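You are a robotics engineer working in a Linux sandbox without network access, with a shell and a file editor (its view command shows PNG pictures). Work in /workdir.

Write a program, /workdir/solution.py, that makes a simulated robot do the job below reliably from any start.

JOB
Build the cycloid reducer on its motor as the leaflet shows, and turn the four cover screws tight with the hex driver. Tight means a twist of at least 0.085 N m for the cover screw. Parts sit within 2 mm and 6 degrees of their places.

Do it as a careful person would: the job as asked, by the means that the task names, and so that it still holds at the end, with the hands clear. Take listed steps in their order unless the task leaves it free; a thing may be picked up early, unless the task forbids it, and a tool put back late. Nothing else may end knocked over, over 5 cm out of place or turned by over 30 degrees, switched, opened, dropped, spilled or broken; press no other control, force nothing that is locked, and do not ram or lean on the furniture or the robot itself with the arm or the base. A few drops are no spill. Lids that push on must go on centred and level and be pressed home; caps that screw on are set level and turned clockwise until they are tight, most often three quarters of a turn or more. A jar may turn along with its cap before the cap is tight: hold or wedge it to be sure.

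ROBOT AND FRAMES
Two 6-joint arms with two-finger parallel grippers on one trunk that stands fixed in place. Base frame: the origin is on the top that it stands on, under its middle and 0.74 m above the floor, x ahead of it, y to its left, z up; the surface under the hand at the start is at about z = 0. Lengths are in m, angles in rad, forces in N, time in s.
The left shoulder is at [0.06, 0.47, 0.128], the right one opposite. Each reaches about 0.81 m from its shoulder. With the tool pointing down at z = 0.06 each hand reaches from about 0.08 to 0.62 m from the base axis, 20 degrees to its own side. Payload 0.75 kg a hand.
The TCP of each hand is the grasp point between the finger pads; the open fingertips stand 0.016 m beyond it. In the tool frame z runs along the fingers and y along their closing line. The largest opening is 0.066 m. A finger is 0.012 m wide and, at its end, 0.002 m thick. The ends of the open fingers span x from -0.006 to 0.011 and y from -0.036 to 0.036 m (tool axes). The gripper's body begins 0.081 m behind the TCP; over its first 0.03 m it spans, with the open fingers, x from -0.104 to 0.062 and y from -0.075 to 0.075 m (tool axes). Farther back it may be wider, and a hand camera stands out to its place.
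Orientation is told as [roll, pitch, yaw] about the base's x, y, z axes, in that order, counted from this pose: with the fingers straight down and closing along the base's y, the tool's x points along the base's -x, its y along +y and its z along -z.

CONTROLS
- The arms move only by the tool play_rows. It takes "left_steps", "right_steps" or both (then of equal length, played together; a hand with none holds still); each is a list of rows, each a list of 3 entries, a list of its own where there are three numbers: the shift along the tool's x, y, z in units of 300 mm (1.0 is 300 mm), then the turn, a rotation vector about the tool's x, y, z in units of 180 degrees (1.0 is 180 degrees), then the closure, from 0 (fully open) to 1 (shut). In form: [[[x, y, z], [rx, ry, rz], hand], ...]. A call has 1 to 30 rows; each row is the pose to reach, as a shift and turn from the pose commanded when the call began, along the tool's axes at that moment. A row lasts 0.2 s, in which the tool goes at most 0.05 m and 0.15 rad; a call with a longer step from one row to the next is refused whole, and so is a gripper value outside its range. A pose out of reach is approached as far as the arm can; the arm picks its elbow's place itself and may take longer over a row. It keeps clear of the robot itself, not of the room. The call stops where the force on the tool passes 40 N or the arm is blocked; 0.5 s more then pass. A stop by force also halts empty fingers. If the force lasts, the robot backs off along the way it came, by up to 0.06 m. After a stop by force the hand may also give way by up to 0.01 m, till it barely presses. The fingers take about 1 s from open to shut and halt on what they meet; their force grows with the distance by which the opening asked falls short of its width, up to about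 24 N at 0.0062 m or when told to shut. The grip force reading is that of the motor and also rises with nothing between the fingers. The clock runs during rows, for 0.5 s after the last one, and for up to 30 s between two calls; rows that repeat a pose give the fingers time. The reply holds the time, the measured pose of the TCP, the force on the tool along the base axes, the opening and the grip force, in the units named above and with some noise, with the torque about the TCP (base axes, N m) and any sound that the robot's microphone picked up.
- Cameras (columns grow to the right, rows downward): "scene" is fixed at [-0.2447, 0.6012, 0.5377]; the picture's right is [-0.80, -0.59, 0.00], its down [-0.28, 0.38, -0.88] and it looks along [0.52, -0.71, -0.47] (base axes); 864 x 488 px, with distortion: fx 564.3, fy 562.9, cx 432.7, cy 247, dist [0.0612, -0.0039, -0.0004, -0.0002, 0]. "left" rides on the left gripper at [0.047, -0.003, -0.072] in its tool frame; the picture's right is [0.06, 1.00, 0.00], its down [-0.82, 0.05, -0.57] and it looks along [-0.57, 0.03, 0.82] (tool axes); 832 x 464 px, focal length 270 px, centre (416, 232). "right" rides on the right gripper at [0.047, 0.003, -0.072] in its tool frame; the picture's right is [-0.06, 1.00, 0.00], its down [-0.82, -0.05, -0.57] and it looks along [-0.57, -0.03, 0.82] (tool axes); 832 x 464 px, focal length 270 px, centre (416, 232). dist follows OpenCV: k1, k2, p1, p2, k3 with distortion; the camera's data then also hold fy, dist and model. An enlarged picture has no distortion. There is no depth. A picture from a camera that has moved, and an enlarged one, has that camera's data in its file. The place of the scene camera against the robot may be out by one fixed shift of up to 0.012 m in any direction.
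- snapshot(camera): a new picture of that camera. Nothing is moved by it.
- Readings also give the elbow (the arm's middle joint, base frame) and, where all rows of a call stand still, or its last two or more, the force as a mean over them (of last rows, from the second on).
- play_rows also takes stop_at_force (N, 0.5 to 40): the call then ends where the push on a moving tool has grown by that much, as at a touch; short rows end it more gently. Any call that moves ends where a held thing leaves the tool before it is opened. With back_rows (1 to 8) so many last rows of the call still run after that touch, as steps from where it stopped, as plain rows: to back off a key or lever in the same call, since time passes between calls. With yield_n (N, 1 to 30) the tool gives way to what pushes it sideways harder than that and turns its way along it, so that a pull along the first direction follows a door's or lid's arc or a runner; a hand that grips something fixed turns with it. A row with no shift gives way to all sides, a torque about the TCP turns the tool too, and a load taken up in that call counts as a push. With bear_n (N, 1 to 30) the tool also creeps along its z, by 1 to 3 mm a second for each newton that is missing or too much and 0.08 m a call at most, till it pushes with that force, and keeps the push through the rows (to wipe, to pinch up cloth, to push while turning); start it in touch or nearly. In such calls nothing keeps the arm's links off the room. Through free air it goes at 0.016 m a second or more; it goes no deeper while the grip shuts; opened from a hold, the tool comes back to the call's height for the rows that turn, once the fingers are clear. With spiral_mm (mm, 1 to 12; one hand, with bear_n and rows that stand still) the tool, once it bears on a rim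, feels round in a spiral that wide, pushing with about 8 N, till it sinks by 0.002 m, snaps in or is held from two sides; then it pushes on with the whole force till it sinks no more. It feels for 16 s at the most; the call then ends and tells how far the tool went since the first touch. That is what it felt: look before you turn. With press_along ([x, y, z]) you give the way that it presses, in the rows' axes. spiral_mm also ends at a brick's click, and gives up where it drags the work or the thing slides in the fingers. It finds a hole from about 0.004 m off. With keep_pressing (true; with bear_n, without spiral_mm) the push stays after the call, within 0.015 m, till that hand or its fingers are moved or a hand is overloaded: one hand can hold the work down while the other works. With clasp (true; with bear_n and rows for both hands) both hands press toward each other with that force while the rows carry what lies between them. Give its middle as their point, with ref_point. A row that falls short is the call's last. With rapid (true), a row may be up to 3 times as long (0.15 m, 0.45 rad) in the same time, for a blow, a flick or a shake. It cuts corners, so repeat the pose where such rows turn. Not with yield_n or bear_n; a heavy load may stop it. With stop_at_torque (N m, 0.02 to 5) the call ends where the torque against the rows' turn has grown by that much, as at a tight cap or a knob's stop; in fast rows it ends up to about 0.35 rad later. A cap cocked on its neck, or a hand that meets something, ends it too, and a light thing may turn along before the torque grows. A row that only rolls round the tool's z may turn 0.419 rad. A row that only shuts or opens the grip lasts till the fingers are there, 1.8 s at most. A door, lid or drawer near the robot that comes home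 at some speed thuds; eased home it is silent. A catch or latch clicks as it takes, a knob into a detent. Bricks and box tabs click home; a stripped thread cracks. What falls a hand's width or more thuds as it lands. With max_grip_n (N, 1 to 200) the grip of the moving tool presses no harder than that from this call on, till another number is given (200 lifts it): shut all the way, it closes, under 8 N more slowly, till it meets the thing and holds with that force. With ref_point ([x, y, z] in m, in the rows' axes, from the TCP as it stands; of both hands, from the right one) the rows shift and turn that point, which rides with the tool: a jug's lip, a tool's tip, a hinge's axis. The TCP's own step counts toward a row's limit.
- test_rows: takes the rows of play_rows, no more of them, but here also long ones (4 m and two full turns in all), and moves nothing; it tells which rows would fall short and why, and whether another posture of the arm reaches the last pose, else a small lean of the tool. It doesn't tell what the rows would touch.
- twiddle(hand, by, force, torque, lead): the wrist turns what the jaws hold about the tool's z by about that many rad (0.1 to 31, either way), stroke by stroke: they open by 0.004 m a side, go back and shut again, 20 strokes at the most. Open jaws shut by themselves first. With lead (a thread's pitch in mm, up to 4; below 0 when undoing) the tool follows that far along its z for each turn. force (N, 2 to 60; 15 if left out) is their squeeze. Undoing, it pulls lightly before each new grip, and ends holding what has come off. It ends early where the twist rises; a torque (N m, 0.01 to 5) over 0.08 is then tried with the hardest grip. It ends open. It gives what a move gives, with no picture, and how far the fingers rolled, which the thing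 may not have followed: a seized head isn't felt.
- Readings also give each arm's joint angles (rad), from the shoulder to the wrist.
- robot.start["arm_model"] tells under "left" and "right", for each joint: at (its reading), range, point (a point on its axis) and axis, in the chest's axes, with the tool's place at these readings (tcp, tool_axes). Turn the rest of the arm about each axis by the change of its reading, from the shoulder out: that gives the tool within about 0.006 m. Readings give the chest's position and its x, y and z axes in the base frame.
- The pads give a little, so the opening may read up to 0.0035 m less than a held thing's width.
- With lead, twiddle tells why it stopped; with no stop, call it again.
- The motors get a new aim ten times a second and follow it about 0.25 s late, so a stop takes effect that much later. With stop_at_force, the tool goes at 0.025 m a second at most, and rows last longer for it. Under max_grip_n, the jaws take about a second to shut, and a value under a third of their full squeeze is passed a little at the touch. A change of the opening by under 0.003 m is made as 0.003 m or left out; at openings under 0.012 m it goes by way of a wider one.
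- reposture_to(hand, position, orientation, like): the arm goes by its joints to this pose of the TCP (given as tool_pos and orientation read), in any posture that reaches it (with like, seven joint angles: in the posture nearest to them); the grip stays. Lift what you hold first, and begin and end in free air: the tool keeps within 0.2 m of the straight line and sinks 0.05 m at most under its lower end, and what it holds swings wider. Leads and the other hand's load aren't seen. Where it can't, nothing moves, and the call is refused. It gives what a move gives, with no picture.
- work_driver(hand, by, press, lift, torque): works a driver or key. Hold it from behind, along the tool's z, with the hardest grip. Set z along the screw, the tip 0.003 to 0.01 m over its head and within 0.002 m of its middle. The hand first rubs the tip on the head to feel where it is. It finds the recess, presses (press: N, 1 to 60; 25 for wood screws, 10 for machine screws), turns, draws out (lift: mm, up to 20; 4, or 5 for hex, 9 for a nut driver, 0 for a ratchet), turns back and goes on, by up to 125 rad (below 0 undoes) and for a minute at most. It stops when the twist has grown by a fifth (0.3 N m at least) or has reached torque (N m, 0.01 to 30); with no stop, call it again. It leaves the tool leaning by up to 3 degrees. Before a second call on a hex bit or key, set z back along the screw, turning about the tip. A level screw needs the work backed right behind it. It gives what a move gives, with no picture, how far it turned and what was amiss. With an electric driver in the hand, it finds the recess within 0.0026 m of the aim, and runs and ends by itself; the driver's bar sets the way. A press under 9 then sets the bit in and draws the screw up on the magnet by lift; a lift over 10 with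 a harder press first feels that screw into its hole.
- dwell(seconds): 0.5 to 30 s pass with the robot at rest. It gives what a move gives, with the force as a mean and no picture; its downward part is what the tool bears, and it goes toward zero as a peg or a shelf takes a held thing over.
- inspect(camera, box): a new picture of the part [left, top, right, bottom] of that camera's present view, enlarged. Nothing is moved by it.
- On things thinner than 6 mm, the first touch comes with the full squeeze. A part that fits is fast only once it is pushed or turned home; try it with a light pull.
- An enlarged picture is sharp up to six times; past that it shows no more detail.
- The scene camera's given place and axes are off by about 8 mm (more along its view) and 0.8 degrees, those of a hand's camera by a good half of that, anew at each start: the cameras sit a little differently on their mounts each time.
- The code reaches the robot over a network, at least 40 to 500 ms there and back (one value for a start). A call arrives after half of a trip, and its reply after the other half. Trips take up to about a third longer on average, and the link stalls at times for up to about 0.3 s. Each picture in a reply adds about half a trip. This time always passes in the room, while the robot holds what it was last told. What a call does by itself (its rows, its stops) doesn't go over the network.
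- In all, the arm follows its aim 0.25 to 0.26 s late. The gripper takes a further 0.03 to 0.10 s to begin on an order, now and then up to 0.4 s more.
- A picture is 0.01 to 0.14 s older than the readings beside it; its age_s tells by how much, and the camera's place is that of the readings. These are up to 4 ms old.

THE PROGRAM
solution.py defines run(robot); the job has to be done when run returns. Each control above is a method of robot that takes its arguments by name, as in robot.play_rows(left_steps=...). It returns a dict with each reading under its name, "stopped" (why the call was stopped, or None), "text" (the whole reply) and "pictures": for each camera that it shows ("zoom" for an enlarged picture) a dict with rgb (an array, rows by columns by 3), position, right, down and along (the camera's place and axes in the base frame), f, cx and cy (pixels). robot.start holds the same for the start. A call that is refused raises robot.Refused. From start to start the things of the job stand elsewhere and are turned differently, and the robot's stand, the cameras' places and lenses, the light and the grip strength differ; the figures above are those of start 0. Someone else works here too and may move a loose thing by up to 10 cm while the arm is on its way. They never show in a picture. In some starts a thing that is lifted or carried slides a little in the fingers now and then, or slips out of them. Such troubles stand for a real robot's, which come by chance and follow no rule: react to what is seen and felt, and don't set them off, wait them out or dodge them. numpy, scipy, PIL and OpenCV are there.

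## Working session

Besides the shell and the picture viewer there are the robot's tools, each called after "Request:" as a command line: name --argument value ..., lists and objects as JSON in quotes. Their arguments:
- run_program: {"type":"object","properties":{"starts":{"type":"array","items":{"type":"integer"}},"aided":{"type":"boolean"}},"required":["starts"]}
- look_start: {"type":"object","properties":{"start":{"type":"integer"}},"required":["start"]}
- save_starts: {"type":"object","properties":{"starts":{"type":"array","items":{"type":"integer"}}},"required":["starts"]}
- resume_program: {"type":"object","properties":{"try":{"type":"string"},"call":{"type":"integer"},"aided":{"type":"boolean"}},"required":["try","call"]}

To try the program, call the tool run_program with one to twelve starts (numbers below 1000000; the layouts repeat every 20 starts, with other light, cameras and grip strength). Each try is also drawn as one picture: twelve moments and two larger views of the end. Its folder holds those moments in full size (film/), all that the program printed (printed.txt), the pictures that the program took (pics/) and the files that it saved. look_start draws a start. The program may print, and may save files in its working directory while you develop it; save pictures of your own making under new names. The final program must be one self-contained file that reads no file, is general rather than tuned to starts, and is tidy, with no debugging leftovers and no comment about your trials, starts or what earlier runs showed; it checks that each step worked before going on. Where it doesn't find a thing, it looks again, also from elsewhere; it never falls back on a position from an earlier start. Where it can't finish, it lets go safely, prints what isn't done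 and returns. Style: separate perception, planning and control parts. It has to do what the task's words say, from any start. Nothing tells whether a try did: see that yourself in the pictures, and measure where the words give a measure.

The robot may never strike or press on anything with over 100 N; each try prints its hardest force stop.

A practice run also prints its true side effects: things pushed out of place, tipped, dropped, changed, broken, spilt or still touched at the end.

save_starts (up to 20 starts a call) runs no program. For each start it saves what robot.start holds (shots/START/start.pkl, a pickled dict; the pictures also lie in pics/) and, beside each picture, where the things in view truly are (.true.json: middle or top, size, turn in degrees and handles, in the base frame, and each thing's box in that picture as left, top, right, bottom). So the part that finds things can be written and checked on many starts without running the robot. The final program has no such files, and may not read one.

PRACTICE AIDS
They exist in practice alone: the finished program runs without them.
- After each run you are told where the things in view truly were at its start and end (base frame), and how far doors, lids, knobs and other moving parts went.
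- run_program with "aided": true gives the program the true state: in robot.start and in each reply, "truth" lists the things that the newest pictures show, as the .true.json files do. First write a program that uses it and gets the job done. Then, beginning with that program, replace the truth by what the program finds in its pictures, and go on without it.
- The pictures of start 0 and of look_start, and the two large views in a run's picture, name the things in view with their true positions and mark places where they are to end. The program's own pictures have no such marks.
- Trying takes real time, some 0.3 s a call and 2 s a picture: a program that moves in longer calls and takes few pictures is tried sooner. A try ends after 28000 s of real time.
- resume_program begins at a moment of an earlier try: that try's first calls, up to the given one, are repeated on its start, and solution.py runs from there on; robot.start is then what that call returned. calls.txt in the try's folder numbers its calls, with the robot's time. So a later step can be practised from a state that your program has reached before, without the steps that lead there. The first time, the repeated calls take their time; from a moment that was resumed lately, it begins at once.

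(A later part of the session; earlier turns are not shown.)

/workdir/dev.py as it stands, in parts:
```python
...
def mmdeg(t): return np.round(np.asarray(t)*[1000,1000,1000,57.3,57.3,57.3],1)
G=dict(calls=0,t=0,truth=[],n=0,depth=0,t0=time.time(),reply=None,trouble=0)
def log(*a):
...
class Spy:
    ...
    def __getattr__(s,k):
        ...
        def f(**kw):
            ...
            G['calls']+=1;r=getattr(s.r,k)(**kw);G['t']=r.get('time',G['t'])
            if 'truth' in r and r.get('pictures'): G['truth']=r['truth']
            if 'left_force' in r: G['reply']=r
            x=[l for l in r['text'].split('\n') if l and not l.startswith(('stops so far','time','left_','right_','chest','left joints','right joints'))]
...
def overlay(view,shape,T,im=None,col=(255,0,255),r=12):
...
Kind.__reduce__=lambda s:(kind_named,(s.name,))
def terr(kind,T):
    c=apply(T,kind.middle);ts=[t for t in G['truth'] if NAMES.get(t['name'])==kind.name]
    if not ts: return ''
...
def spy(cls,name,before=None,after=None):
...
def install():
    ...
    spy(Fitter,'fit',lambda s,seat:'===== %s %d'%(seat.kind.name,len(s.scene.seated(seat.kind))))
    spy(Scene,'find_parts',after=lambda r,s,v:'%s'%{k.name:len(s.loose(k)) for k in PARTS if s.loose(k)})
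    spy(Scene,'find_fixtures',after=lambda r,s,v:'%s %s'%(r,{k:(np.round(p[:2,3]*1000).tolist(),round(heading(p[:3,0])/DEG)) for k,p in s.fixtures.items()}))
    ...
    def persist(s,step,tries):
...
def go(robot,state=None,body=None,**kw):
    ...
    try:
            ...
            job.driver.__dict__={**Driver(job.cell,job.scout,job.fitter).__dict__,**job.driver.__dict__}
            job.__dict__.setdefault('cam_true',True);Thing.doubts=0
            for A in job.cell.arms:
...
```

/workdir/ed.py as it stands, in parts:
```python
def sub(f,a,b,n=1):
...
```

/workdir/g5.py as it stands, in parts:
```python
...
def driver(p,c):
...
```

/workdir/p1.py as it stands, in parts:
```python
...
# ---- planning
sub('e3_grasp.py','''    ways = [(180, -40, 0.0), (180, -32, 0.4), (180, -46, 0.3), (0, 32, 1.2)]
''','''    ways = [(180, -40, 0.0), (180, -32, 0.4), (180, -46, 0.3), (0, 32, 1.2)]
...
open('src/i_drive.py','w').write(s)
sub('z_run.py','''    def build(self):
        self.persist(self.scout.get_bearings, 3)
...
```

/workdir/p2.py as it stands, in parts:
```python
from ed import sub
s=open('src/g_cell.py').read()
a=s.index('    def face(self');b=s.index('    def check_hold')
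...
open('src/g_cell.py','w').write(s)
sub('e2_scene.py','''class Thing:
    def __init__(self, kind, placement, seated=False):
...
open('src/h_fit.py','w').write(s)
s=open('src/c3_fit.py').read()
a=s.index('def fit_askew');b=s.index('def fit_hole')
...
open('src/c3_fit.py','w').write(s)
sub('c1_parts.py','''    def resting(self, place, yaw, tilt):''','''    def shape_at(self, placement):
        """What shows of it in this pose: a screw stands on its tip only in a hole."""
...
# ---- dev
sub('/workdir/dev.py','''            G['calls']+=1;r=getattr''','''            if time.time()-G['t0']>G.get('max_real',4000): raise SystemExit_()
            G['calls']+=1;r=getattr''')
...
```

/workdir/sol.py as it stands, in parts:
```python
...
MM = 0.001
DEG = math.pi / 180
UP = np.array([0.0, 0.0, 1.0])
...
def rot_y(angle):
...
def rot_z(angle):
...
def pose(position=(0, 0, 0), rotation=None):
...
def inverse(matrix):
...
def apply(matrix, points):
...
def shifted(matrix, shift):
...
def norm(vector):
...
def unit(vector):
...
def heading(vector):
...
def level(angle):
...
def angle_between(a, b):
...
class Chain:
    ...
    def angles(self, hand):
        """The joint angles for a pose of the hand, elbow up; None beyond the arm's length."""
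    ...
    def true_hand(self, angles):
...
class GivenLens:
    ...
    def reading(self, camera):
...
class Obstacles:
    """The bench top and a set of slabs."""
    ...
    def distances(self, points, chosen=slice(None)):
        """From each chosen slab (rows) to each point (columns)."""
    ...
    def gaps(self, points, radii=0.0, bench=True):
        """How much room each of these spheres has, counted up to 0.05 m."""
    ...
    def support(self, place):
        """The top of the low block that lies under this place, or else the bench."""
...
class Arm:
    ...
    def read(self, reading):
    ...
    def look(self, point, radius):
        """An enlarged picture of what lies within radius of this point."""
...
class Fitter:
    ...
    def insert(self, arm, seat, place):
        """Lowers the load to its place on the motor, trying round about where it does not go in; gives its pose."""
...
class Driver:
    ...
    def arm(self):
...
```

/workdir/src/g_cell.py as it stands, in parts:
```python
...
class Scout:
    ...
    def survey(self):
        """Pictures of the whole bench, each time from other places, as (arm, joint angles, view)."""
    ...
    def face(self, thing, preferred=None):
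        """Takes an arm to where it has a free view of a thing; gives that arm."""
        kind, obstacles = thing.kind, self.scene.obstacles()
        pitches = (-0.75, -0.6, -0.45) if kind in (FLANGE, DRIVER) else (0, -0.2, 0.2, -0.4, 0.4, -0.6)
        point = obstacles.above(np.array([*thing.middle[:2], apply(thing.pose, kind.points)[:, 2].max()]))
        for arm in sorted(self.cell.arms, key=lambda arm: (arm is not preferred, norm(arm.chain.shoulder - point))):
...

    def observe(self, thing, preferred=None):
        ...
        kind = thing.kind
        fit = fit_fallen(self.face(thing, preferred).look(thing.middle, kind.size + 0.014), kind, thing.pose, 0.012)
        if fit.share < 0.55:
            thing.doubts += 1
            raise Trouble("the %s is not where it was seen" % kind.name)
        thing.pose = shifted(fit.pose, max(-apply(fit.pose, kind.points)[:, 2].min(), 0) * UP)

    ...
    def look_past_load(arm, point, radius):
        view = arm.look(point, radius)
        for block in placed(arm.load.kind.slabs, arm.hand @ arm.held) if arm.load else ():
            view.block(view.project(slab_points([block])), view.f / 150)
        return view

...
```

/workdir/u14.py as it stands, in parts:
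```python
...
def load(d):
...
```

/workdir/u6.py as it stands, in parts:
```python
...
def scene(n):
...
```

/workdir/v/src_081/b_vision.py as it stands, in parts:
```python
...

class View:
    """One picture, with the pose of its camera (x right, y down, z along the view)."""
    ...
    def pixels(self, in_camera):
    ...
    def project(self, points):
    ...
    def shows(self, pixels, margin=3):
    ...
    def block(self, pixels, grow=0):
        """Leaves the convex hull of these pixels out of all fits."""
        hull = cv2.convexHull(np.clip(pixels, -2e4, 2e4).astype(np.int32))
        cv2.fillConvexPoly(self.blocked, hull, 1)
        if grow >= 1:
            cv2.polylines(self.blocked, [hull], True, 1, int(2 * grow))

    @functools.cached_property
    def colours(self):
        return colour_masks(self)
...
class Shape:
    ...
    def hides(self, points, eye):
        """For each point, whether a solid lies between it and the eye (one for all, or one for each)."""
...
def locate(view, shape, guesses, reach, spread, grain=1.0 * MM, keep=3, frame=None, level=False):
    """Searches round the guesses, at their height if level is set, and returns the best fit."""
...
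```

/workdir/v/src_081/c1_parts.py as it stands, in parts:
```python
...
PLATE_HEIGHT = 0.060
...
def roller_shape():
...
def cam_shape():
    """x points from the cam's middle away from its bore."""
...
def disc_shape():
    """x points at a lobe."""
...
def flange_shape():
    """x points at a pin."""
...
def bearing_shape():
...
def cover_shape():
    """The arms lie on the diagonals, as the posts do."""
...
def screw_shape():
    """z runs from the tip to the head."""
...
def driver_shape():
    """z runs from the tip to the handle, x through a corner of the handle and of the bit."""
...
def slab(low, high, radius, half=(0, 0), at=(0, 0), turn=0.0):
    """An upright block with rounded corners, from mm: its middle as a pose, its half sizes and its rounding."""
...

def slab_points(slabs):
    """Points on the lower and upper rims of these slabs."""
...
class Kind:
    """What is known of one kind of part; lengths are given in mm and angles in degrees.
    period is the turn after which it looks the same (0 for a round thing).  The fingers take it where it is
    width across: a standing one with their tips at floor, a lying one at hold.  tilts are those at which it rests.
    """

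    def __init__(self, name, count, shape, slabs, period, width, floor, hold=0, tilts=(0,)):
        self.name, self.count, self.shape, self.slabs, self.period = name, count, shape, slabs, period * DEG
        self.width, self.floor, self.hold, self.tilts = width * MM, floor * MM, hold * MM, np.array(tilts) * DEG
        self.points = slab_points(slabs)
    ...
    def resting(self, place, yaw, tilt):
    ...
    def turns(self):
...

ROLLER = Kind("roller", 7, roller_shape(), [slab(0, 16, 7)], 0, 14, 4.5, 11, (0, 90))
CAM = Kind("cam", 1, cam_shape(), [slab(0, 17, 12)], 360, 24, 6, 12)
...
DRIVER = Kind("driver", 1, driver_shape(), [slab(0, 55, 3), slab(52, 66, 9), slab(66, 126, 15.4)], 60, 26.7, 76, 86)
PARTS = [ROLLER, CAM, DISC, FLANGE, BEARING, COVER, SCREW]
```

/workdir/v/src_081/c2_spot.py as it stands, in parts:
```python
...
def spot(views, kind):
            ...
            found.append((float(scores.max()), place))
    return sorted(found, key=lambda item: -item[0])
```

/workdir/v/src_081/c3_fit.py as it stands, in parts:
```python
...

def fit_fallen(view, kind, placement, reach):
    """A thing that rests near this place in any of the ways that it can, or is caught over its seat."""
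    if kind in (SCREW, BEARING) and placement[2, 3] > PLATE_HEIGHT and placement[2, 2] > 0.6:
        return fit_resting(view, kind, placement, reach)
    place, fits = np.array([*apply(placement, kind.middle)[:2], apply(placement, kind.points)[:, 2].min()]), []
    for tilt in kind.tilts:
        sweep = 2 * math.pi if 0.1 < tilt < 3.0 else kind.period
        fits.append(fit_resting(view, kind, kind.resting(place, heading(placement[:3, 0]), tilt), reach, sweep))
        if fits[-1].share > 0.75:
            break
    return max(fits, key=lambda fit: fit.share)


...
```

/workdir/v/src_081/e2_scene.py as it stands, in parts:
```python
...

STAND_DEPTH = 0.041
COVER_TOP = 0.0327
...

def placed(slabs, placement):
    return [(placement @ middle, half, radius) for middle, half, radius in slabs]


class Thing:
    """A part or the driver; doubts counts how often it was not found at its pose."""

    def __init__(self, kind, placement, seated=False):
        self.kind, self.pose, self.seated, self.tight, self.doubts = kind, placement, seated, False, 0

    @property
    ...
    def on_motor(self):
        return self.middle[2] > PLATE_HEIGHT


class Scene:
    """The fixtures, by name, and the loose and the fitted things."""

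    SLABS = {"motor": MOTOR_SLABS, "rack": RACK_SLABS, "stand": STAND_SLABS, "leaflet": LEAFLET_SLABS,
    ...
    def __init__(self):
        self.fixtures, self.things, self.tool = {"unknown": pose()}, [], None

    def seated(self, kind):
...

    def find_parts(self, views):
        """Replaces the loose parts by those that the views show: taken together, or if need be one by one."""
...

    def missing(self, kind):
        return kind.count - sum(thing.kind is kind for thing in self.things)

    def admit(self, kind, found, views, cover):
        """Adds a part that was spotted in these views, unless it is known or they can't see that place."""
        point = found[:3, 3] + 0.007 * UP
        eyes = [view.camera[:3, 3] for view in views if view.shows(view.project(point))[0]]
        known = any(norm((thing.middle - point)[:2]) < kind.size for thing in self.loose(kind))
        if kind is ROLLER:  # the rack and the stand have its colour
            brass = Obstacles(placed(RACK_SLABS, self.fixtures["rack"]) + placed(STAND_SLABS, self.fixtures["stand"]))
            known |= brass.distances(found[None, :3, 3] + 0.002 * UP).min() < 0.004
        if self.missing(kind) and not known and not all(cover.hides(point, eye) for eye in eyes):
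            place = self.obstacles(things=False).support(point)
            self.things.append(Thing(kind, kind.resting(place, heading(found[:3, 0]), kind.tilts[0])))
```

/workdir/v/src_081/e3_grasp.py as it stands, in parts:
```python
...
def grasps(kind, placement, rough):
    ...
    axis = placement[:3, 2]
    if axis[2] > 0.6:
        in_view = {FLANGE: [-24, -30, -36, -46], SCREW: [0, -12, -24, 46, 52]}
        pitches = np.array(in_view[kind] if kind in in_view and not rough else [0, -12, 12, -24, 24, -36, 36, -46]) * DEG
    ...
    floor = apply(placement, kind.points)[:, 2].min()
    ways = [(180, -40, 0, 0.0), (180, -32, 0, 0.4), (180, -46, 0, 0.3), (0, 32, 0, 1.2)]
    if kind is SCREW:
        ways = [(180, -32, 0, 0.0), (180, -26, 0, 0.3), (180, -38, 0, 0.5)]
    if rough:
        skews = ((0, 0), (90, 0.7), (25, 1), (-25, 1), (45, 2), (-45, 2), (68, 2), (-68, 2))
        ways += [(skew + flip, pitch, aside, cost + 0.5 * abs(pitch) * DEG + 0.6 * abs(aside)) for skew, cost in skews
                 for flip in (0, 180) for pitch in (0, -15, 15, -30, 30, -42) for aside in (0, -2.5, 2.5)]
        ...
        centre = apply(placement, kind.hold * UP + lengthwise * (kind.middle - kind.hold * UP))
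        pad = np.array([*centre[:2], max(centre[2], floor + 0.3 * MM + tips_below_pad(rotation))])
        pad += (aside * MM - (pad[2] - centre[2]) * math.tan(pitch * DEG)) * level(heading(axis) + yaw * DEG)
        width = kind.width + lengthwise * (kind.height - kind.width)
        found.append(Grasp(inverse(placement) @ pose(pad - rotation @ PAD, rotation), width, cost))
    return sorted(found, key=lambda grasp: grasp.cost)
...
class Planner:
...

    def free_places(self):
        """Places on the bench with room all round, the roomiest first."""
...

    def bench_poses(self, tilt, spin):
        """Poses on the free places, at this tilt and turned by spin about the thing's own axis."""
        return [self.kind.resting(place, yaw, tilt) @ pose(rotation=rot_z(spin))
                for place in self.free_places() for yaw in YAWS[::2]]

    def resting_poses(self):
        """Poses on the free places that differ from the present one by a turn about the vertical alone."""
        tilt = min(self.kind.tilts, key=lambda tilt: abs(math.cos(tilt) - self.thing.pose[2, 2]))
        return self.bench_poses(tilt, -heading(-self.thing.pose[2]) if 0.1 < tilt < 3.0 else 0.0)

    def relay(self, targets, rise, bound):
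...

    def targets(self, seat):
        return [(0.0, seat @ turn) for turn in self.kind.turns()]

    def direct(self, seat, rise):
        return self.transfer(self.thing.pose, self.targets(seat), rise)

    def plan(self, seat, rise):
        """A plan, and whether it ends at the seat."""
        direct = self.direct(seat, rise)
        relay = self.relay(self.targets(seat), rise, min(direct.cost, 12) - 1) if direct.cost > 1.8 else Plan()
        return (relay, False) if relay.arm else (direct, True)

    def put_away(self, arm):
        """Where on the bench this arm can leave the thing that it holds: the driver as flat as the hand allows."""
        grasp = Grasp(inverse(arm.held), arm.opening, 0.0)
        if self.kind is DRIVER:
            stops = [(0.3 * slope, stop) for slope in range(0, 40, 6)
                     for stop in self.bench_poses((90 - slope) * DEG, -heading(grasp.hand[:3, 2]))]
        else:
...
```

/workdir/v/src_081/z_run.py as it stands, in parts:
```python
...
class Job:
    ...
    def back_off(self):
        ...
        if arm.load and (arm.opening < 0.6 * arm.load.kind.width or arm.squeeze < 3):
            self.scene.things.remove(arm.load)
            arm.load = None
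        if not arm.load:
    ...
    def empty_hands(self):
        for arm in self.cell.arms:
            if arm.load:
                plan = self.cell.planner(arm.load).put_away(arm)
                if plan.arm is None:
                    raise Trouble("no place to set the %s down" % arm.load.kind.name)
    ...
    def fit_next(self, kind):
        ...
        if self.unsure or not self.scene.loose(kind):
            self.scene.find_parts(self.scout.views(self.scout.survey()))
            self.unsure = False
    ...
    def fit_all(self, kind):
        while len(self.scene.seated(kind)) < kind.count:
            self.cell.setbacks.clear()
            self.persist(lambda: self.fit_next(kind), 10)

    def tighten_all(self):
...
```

```bash
cd /workdir && python3 - <<'EOF'
from ed import sub
# ---- kinds
sub('c1_parts.py','''    width across: a standing one with their tips at floor, a lying one at hold.  tilts are those at which it rests.
    """

    def __init__(self, name, count, shape, slabs, period, width, floor, hold=0, tilts=(0,)):
        self.name, self.count, self.shape, self.slabs, self.period = name, count, shape, slabs, period * DEG
''','''    width across: a standing one with their tips at floor, a lying one at hold.  tilts are those at which it rests,
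    the first being that from which it can be fitted.
    """

    def __init__(self, name, count, colour, shape, slabs, period, width, floor, hold=0, tilts=(0,)):
        self.name, self.count, self.colour = name, count, colour
        self.shape, self.slabs, self.period = shape, slabs, period * DEG
''')
s=open('src/c1_parts.py').read();i=s.index('ROLLER = Kind');j=s.index('PARTS = [')
s=s[:i]+'''ROLLER = Kind("roller", 7, "brass", roller_shape(), [slab(0, 16, 7)], 0, 14, 4.5, 10, (0, 90))
CAM = Kind("cam", 1, "red", cam_shape(), [slab(0, 17, 12)], 360, 24, 6, 10, (0, 90))
DISC = Kind("disc", 1, "orange", disc_shape(), [slab(0, 7.6, 39.5), slab(0, 16.6, 16)], 60, 32, 9.6)
FLANGE = Kind("flange", 1, "dark", flange_shape(), [slab(0, 16.5, 27.5), slab(16.5, 21.3, 30), slab(0, 50, 12.5)],
              60, 25, 31, 19, (0, 121.4, 180))
BEARING = Kind("bearing", 1, "dark", bearing_shape(), [slab(0, 12, 21)], 0, 42, 3, 6, (0, 90))
COVER = Kind("cover", 1, "blue", cover_shape(), [slab(0, 6.8, 11.5, (72.5, 0), turn=k * math.pi / 4) for k in (1, 3)]
             + [slab(0, 6.8, 27.5), slab(0, 20, 25)], 90, 50, 9.5)
SCREW = Kind("screw", 4, "dark", screw_shape(), [slab(0.5, 16, 3), slab(16, 22, 5)], 0, 10, 16.8, 18.4, (81.5, 180))
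DRIVER = Kind("driver", 1, "red", driver_shape(), [slab(0, 55, 3), slab(52, 66, 9), slab(66, 126, 15.4)],
              60, 26.7, 76, 86, (0, 90))
'''+s[j:]
open('src/c1_parts.py','w').write(s)
# ---- spotting by colour at any height
sub('c2_spot.py','''    return sorted(found, key=lambda item: -item[0])

''','''    return sorted(found, key=lambda item: -item[0])


def spot_aloft(views, masks, low, high, size):
    """Points between two corners at which the masks of several views agree on a blob of this size, the best first."""
    grain = 3 * MM
    cells = tuple(np.ceil((high - low)[:2] / grain).astype(int).tolist())
    votes = np.dstack([sum(level_map(view, mask, height, low, grain, cells) for view, mask in zip(views, masks)).T
                       for height in np.arange(low[2], high[2], grain)])
    votes, span, points = gaussian_filter(votes, (0.3 * size / grain, 0.3 * size / grain, 1)), round(1.5 * size / grain), []
    while len(points) < 3 and votes.max() > 0.8:
        x, y, z = np.unravel_index(votes.argmax(), votes.shape)
        points.append(low + grain * np.array([x, y, z]))
        votes[max(x - span, 0):x + span, max(y - span, 0):y + span] = 0
    return points

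''')
# ---- fits
sub('c3_fit.py','''def fit_fallen(view, kind, placement, reach):
    """A thing that rests near this place in any of the ways that it can, or is caught over its seat."""
    if kind in (SCREW, BEARING) and placement[2, 3] > PLATE_HEIGHT and placement[2, 2] > 0.6:
        return fit_resting(view, kind, placement, reach)
    place, fits = np.array([*apply(placement, kind.middle)[:2], apply(placement, kind.points)[:, 2].min()]), []
    for tilt in kind.tilts:
        sweep = 2 * math.pi if 0.1 < tilt < 3.0 else kind.period
        fits.append(fit_resting(view, kind, kind.resting(place, heading(placement[:3, 0]), tilt), reach, sweep))
        if fits[-1].share > 0.75:
            break
    return max(fits, key=lambda fit: fit.share)
''','''def fit_tumbled(view, kind, middle):
    """A thing near this point, at any slant."""
    step, reach = 12 * DEG, 0.012 + 0.3 * kind.size
    rotations = [rot_z(yaw) @ rot_y(tilt) @ rot_z(spin - yaw)
                 for tilt in np.arange(0, min(max(4 * step, kind.tilts[-1] + 2 * step), math.pi) + 0.01, step)
                 for yaw in np.linspace(0, 2 * math.pi, 1 + int(30 * math.sin(tilt)), endpoint=False)
                 for spin in np.linspace(0, kind.period, 1 + min(int(kind.period / step), 5), endpoint=False)]
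    sight, spread, fits = unit(middle - view.camera[:3, 3]), [0.01] * 3 + [0.15] * 3, []
    for depth in (-0.014, 0, 0.014):
        guesses = [pose(middle + depth * sight - rotation @ kind.middle, rotation) for rotation in rotations]
        fits.append(locate(view, kind.shape, guesses, reach, spread, kind.size / 16, 8, pose(middle)))
    best = max(fits, key=lambda fit: fit.share)
    guesses = [best.pose @ pose(rotation=rot_z(turn)) for turn in spans(kind.period, 8 * DEG)]
    return locate(view, kind.shape, guesses, 0.002, spread, kind.grain, frame=pose(middle))


def colour_share(view, kind, placement):
    """How much of a thing in this pose has the colour of its kind."""
    cover = np.zeros_like(view.blocked)
    for block in placed(kind.slabs, placement):
        fill_hull(cover, view.project(slab_points([block])))
    return (view.colours[kind.colour] * cover).sum() / ((view.colours["any"] * cover).sum() + 1)


def fit_fallen(view, kind, placement, reach):
    """A thing near this place: at rest in one of its ways, caught over its seat, or leaning on something."""
    middle, floor, fits = apply(placement, kind.middle), apply(placement, kind.points)[:, 2].min(), []
    tries = [(kind.resting(np.array([*middle[:2], floor]), heading(placement[:3, 0]), tilt),
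              2 * math.pi if 0.1 < tilt < 3.0 else kind.period) for tilt in kind.tilts]
    if kind in (SCREW, BEARING) and middle[2] > PLATE_HEIGHT and placement[2, 2] > 0.6:
        tries.insert(0, (placement, 0.0))
    for guess, sweep in tries:
        fits.append(fit_resting(view, kind, guess, reach, sweep))
        if fits[-1].share > 0.75:
            return fits[-1]
    best = max(fits, key=lambda fit: fit.share)
    if best.share < 0.55 or floor > 0.005:
        tumbled = fit_tumbled(view, kind, middle)
        if tumbled.share > best.share + 0.06 and colour_share(view, kind, tumbled.pose) > 0.25:
            return tumbled
    return best
''')
sub('b_vision.py','''class View:''','''def fill_hull(mask, pixels, grow=0):
    hull = cv2.convexHull(np.clip(pixels, -2e4, 2e4).astype(np.int32))
    cv2.fillConvexPoly(mask, hull, 1)
    if grow >= 1:
        cv2.polylines(mask, [hull], True, 1, int(2 * grow))


class View:''')
sub('b_vision.py','''        hull = cv2.convexHull(np.clip(pixels, -2e4, 2e4).astype(np.int32))
        cv2.fillConvexPoly(self.blocked, hull, 1)
        if grow >= 1:
            cv2.polylines(self.blocked, [hull], True, 1, int(2 * grow))

    @functools''','''        fill_hull(self.blocked, pixels, grow)

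    def outline(self, slabs, margin):
        """A mask of these slabs, widened by an angle."""
        mask = np.zeros_like(self.blocked)
        for block in slabs:
            points = apply(inverse(self.camera), slab_points([block]))
            if (points[:, 2] > 0).any():
                fill_hull(mask, self.pixels(points), margin * self.f)
        return mask

    @functools''')
sub('c3_fit.py','''    cover = np.zeros_like(view.blocked)
    for block in placed(kind.slabs, placement):
        fill_hull(cover, view.project(slab_points([block])))
''','''    cover = view.outline(placed(kind.slabs, placement), 0)
''')
sub('g_cell.py','''        for block in placed(arm.load.kind.slabs, arm.hand @ arm.held) if arm.load else ():
            view.block(view.project(slab_points([block])), view.f / 150)
''','''        if arm.load:
            view.blocked |= view.outline(placed(arm.load.kind.slabs, arm.hand @ arm.held), 0.0067)
''')
sub('e2_scene.py','''def placed(slabs, placement):
    return [(placement @ middle, half, radius) for middle, half, radius in slabs]


''','')
sub('c1_parts.py','''def slab_points(slabs):''','''def placed(slabs, placement):
    return [(placement @ middle, half, radius) for middle, half, radius in slabs]


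def slab_points(slabs):''')
# ---- scene
sub('e2_scene.py','''    """A part or the driver; doubts counts how often it was not found at its pose."""

    def __init__(self, kind, placement, seated=False):
        self.kind, self.pose, self.seated, self.tight, self.doubts = kind, placement, seated, False, 0
''','''    """A part or the driver."""

    def __init__(self, kind, placement, seated=False):
        self.kind, self.pose, self.seated, self.tight = kind, placement, seated, False
''')
sub('e2_scene.py','''        return self.middle[2] > PLATE_HEIGHT
''','''        return self.middle[2] > PLATE_HEIGHT

    @property
    def tipped(self):
        return angle_between(self.pose[:3, 2], UP) > self.kind.tilts[0] + TIPPED
''')
sub('e2_scene.py','''STAND_DEPTH = 0.041''','''TIPPED = 53 * DEG
STAND_DEPTH = 0.041''')
sub('e2_scene.py','''    """The fixtures, by name, and the loose and the fitted things."""''','''    """The fixtures, by name, the loose and the fitted things, and the places where a part was sought in vain."""''')
sub('e2_scene.py','''        self.fixtures, self.things, self.tool = {"unknown": pose()}, [], None
''','''        self.fixtures, self.things, self.tool, self.blanks = {"unknown": pose()}, [], None, []
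''')
s=open('src/e2_scene.py').read();i=s.index('    def find_parts')
s=s[:i]+'''    def missing(self, kind):
        return kind.count - sum(thing.kind is kind for thing in self.things)

    def doubts(self, thing):
        return sum(norm((thing.middle - blank)[:2]) < thing.kind.size for blank in self.blanks)

    def let_fall(self, thing, placement):
        """Takes it that a thing has fallen straight down from this pose."""
        obstacles, thing.pose = self.obstacles(thing), placement
        while obstacles.gaps(apply(thing.pose, thing.kind.points)).min() > MM:
            thing.pose = shifted(thing.pose, -MM * UP)

    def on_bench(self, kind, groups, cover):
        """The parts of a kind that these groups of views show on the bench, where cover doesn't hide it."""
        hits = sorted([(*hit, views) for views in groups for hit in spot(views, kind.name)], key=lambda hit: -hit[0])
        brass = Obstacles(placed(RACK_SLABS, self.fixtures["rack"]) + placed(STAND_SLABS, self.fixtures["stand"]))
        for _, found, views in hits:
            point = found[:3, 3] + 0.007 * UP
            eyes = [view.camera[:3, 3] for view in views if view.shows(view.project(point))[0]]
            fixture = kind.colour == "brass" and brass.distances(found[None, :3, 3] + 0.002 * UP).min() < 0.004
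            if not fixture and not all(cover.hides(point, eye) for eye in eyes):
                place = self.obstacles(things=False).support(point)
                yield Thing(kind, kind.resting(place, heading(found[:3, 0]), kind.tilts[0]))

    def by_colour(self, kind, views):
        """Parts of a kind, at any height, that would account for what is left of its colour in the views.

        Dark ones stand out only over the motor's plate.
        """
        known = ROBOT_SLABS + [block for thing in self.things if thing.kind.colour == kind.colour
                               for block in placed(thing.kind.slabs, thing.pose)]
        for name in ("rack", "stand", "leaflet"):
            known += placed(self.SLABS[name], self.fixtures[name])
        masks = [view.colours[kind.colour] * (1 - view.outline(known, 0.008)) for view in views]
        half, floor = (0.06, PLATE_HEIGHT) if kind.colour == "dark" else (0.4, 0.0)
        middle = self.fixtures["motor"][:3, 3] * (1, 1, 0)
        for point in spot_aloft(views, masks, middle + (-half, -half, floor + 0.005), middle + (half, half, 0.125), kind.size):
            yield Thing(kind, pose(point - kind.middle))

    def admit(self, thing):
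        near = [other for other in self.loose(thing.kind) if norm((other.middle - thing.middle)[:2]) < thing.kind.size]
        if self.missing(thing.kind) and not near:
            self.things.append(thing)

    def find_parts(self, views, wanted=None):
        """Replaces the loose parts by those that the views show, and follows up weaker leads for the kind wanted."""
        former = [thing for thing in self.things if thing.on_motor and not thing.seated]
        self.things = [thing for thing in self.things if thing.seated]
        cover, leads = self.obstacles(), []
        for kind in filter(self.missing, PARTS):
            for thing in self.on_bench(kind, [views], cover):
                leads.append(thing) if self.doubts(thing) else self.admit(thing)
        if wanted and self.missing(wanted):
            leads = [thing for thing in former + leads if thing.kind is wanted] + list(self.by_colour(wanted, views))
            if not self.loose(wanted) and wanted in PARTS:
                leads += self.on_bench(wanted, [[view] for view in views], self.obstacles())
            for thing in sorted(leads, key=self.doubts):
                if self.doubts(thing) < 2 or not self.loose(wanted):
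                    self.admit(thing)

'''
open('src/e2_scene.py','w').write(s)
# ---- grasps
sub('e3_grasp.py','''    if axis[2] > 0.6:
        in_view''','''    if angle_between(axis, UP) < TIPPED:
        in_view''')
sub('e3_grasp.py','''    ways = [(180, -40, 0, 0.0), (180, -32, 0, 0.4), (180, -46, 0, 0.3), (0, 32, 0, 1.2)]
    if kind is SCREW:
        ways = [(180, -32, 0, 0.0), (180, -26, 0, 0.3), (180, -38, 0, 0.5)]
    if rough:
        skews = ((0, 0), (90, 0.7), (25, 1), (-25, 1), (45, 2), (-45, 2), (68, 2), (-68, 2))
''','''    ways = [(180, -42, 0, 0.0), (180, -32, 0, 0.3), (180, -50, 0, 0.3), (0, 42, 0, 0.6), (0, 52, 0, 0.5), (0, 62, 0, 0.7)]
    if kind is SCREW and axis[2] > -0.6:
        ways = [(180, -32, 0, 0.0), (180, -26, 0, 0.3), (180, -38, 0, 0.5)]
    if rough:
        skews = ((0, 0), (90, 0.7), (25, 1), (-25, 1), (45, 2), (-45, 2), (68, 2), (-68, 2))[:8 if kind.size < 0.02 else 1]
''')
sub('e3_grasp.py','''        pad = np.array([*centre[:2], max(centre[2], floor + 0.3 * MM + tips_below_pad(rotation))])
        pad += (aside * MM - (pad[2] - centre[2]) * math.tan(pitch * DEG)) * level(heading(axis) + yaw * DEG)
        width = kind.width + lengthwise * (kind.height - kind.width)
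''','''        width = np.ptp(apply(placement, kind.points) @ rotation[:, 1]) - 0.016 * lengthwise * (1 - lengthwise)
        pad = np.array([*centre[:2], max(centre[2] - 0.05 * width, floor + 0.3 * MM + tips_below_pad(rotation))])
        pad += (aside * MM - (pad[2] - centre[2]) * math.tan(pitch * DEG)) * level(heading(axis) + yaw * DEG)
''')
sub('e3_grasp.py','''    def bench_poses(self, tilt, spin):
        """Poses on the free places, at this tilt and turned by spin about the thing's own axis."""
        return [self.kind.resting(place, yaw, tilt) @ pose(rotation=rot_z(spin))
                for place in self.free_places() for yaw in YAWS[::2]]

    def resting_poses(self):
        """Poses on the free places that differ from the present one by a turn about the vertical alone."""
        tilt = min(self.kind.tilts, key=lambda tilt: abs(math.cos(tilt) - self.thing.pose[2, 2]))
        return self.bench_poses(tilt, -heading(-self.thing.pose[2]) if 0.1 < tilt < 3.0 else 0.0)
''','''    def bench_poses(self, tilt, spin=None, count=14):
        """Poses on the free places at this tilt; the thing is turned by spin about its own axis, or as it is now."""
        spin = -heading(-self.thing.pose[2]) if spin is None else spin
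        return [self.kind.resting(place, yaw, tilt) @ pose(rotation=rot_z(spin))
                for place in self.free_places[:count] for yaw in YAWS[::2]]

    def resting_poses(self):
        """Poses on the free places in which the thing rests most as it does now."""
        tilt = angle_between(self.thing.pose[:3, 2], UP)
        return self.bench_poses(min(self.kind.tilts, key=lambda rest: abs(rest - tilt)), None if tilt > TIPPED else 0.0)

    def righted_poses(self):
        """Targets in which a tipped thing rests one step nearer to its proper way, or from which it sinks to that."""
        tilt = max(rest for rest in self.kind.tilts if rest < angle_between(self.thing.pose[:3, 2], UP) - 30 * DEG)
        slants = (0, 12, 24) if self.kind is FLANGE or tilt else (0, 10)
        return [(0.05 * slant, stop) for slant in slants for stop in self.bench_poses(tilt + slant * DEG, count=7)]
''')
sub('e3_grasp.py','''    def free_places(self):''','''    @functools.cached_property
    def free_places(self):''')
sub('e3_grasp.py','''    def targets(self, seat):
        return [(0.0, seat @ turn) for turn in self.kind.turns()]

    def direct(self, seat, rise):
        return self.transfer(self.thing.pose, self.targets(seat), rise)

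    def plan(self, seat, rise):
        """A plan, and whether it ends at the seat."""
        direct = self.direct(seat, rise)
        relay = self.relay(self.targets(seat), rise, min(direct.cost, 12) - 1) if direct.cost > 1.8 else Plan()
        return (relay, False) if relay.arm else (direct, True)
''','''    def targets(self, seat):
        return [(0.0, seat @ turn) for turn in self.kind.turns()]

    def direct(self, seat, rise):
        return Plan() if self.thing.tipped else self.transfer(self.thing.pose, self.targets(seat), rise)

    def toward(self, targets, rise):
        """A plan, and whether it ends at one of the targets."""
        direct = self.transfer(self.thing.pose, targets, rise)
        relay = self.relay(targets, rise, min(direct.cost, 12) - 1) if direct.cost > 1.8 else Plan()
        return (relay, False) if relay.arm else (direct, True)

    def plan(self, seat, rise):
        """A plan, and whether it ends at the seat; a tipped part is first stood up on the bench."""
        if self.thing.tipped:
            return self.toward(self.righted_poses(), HOVER)[0], False
        return self.toward(self.targets(seat), rise)
''')
sub('g_cell.py','''        pitches = (-0.75, -0.6, -0.45) if kind in (FLANGE, DRIVER) else (0, -0.2, 0.2, -0.4, 0.4, -0.6)
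''','''        pitches = (-0.75, -0.6, -0.45) * (kind in (FLANGE, DRIVER)) + (0, -0.2, 0.2, -0.4, 0.4, -0.6)
''')
sub('g_cell.py','''        fit = fit_fallen(self.face(thing, preferred).look(thing.middle, kind.size + 0.014), kind, thing.pose, 0.012)
        if fit.share < 0.55:
            thing.doubts += 1
''','''        view = self.face(thing, preferred).look(thing.middle, kind.size + 0.014)
        view.blocked |= view.outline([block for other in self.scene.seated(kind) if other is not thing
                                      for block in placed(kind.slabs, other.pose)], 0)
        fit = fit_fallen(view, kind, thing.pose, 0.012)
        if fit.share < 0.55:
            self.scene.blanks.append(thing.middle)
''')
sub('z_run.py','''            self.scene.things.remove(arm.load)
''','''            self.scene.let_fall(arm.load, arm.hand @ arm.held)
''')
sub('z_run.py','''self.scene.find_parts(self.scout.views(self.scout.survey()))''','''self.scene.find_parts(self.scout.views(self.scout.survey()), kind)''')
sub('z_run.py','''            self.cell.setbacks.clear()
            self.persist(lambda: self.fit_next(kind), 10)''','''            self.cell.setbacks.clear()
            self.scene.blanks.clear()
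            self.persist(lambda: self.fit_next(kind), 12)''')
sub('/workdir/dev.py',"spy(Scene,'find_parts',after=lambda r,s,v:'%s'%{k.name:len(s.loose(k)) for k in PARTS if s.loose(k)})",
"""def fp(s,v,w=None):
        if w and G.get('dump',1): pickle.dump((s,v,w,G['alltruth']),open('survey_%d.pkl'%G['calls'],'wb'))
        return w.name if w else ''
    spy(Scene,'find_parts',fp,lambda r,s,v,w=None:'%s %s'%({k.name:len(s.loose(k)) for k in PARTS if s.loose(k)},[(np.round(t.middle*1000).astype(int).tolist(),s.doubts(t),terr(w,t.pose,G['alltruth'])) for t in s.loose(w) if t.on_motor or len(s.loose(w))<2]))""")
sub('/workdir/dev.py',"def terr(kind,T):\n    c=apply(T,kind.middle);ts=[t for t in G['truth'] if","def terr(kind,T,truth=None):\n    c=apply(T,kind.middle);ts=[t for t in truth or G['truth'] if")
sub('/workdir/dev.py',"G['truth']=r['truth']\n","G['truth']=r['truth'];G['recent']=G.get('recent',[])[-11:]+[r['truth']];G['alltruth']=list({(t['name'],tuple(t['centre'])):t for x in G['recent'] for t in x}.values())\n")
sub('/workdir/dev.py',"truth=[],","truth=[],alltruth=[],")
sub('/workdir/dev.py',";Thing.doubts=0",";job.scene.__dict__.setdefault('blanks',[])")
EOF
python3 build.py && cat > u71.py <<'EOF'
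from dev import *
import json,glob
from PIL import Image
def old_job(f):
    job,_=pickle.load(open(f,'rb'));job.scene.blanks=[]
    for A in job.cell.arms:
        if 'given_lens' not in A.__dict__:
            A.given_lens=L=object.__new__(GivenLens);L.seat,L.shift,L.turn=A.given_mount,A.lens_shift,np.zeros(3)
    return job
def views(job,d,a,b):
    V=[]
    for f in sorted(glob.glob(d+'/pics/*_zoom.json')):
        if a<=int(f.split('/')[-1][:-10])<=b:
            p=json.load(open(f));p['rgb']=np.array(Image.open(f[:-4]+'png').convert('RGB'));v=View(p);A=job.cell.arms[int(v.camera[1,3]<0)]
            if abs(v.f-490)>10: continue
            H=A.chain.true_hand(A.chain.angles(A.given_lens.reading(v.camera)));v.camera=H@A.mount;block_fingers(v,H,.066);V.append(v)
    return V
if __name__=='__main__':
    job=old_job('runs/077_start196/state_637.pkl');S=job.scene;V=views(job,'runs/077_start196',660,686);print(len(V))
    t0=time.time();S.find_parts(V,ROLLER);print(time.time()-t0,[t.middle*1000 for t in S.loose(ROLLER)],[t.middle*1000 for t in S.by_colour(ROLLER,V)],S.fixtures['motor'][:3,3])
    pickle.dump(job,open('v/job196.pkl','wb'))
    for f in sorted(glob.glob('runs/075_start169/fits/*fallen_flange.pkl'))[3:]:
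        n,a,k,P,tr=pickle.load(open(f,'rb'));G['truth']=tr;t0=time.time();r=fit_fallen(*a);t1=time.time();u=fit_tumbled(a[0],FLANGE,apply(a[2],FLANGE.middle))
        print(f[-22:],'%.2f %.0f %s %.1fs | %.2f %.0f %s col %.2f %.1fs'%(r.share,angle_between(r.pose[:3,2],UP)/DEG,terr(FLANGE,r.pose),t1-t0,u.share,angle_between(u.pose[:3,2],UP)/DEG,terr(FLANGE,u.pose),colour_share(a[0],FLANGE,u.pose),time.time()-t1))
        cv2.imwrite('v/fl_%s.jpg'%f[-21:-18],overlay(a[0],FLANGE.shape,r.pose))
EOF
python3 u71.py; python3 montage.py v/m.png 2 0.7 v/fl_*.jpg
```

```text
13
4.499058246612549 [array([389.7, 107.3,  68. ])] [] [0.4 0.1 0.1]
/078_fallen_flange.pkl 0.64 122 true-err [-11.2   2.8  -0.7] yaw 13.5 tilt 121 10.2s | 0.64 122 true-err [-11.2   2.8  -0.7] yaw 13.5 tilt 121 col 0.77 9.5s
/079_fallen_flange.pkl 0.54 121 true-err [-12.4   3.2   1.7] yaw -1.6 tilt 121 7.5s | 0.23 40 true-err [-20.3   1.1 -16.7] yaw -1.2 tilt 121 col 0.48 7.4s
/080_fallen_flange.pkl 0.41 121 true-err [-10.9  -0.5  -2. ] yaw -1.6 tilt 121 7.6s | 0.20 61 true-err [ 13.8 -28.2   9. ] yaw 28.2 tilt 121 col 0.91 7.2s
/081_fallen_flange.pkl 0.65 122 true-err [-10.6   3.6  -0.2] yaw 13.3 tilt 121 7.5s | 0.65 122 true-err [-10.6   3.6  -0.2] yaw 13.3 tilt 121 col 0.73 7.3s
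/082_fallen_flange.pkl 0.48 121 true-err [-10.4   3.4   2. ] yaw -1.4 tilt 121 7.6s | 0.15 54 true-err [  5.6   8.6 -10.4] yaw -22.6 tilt 121 col 0.47 7.5s
```

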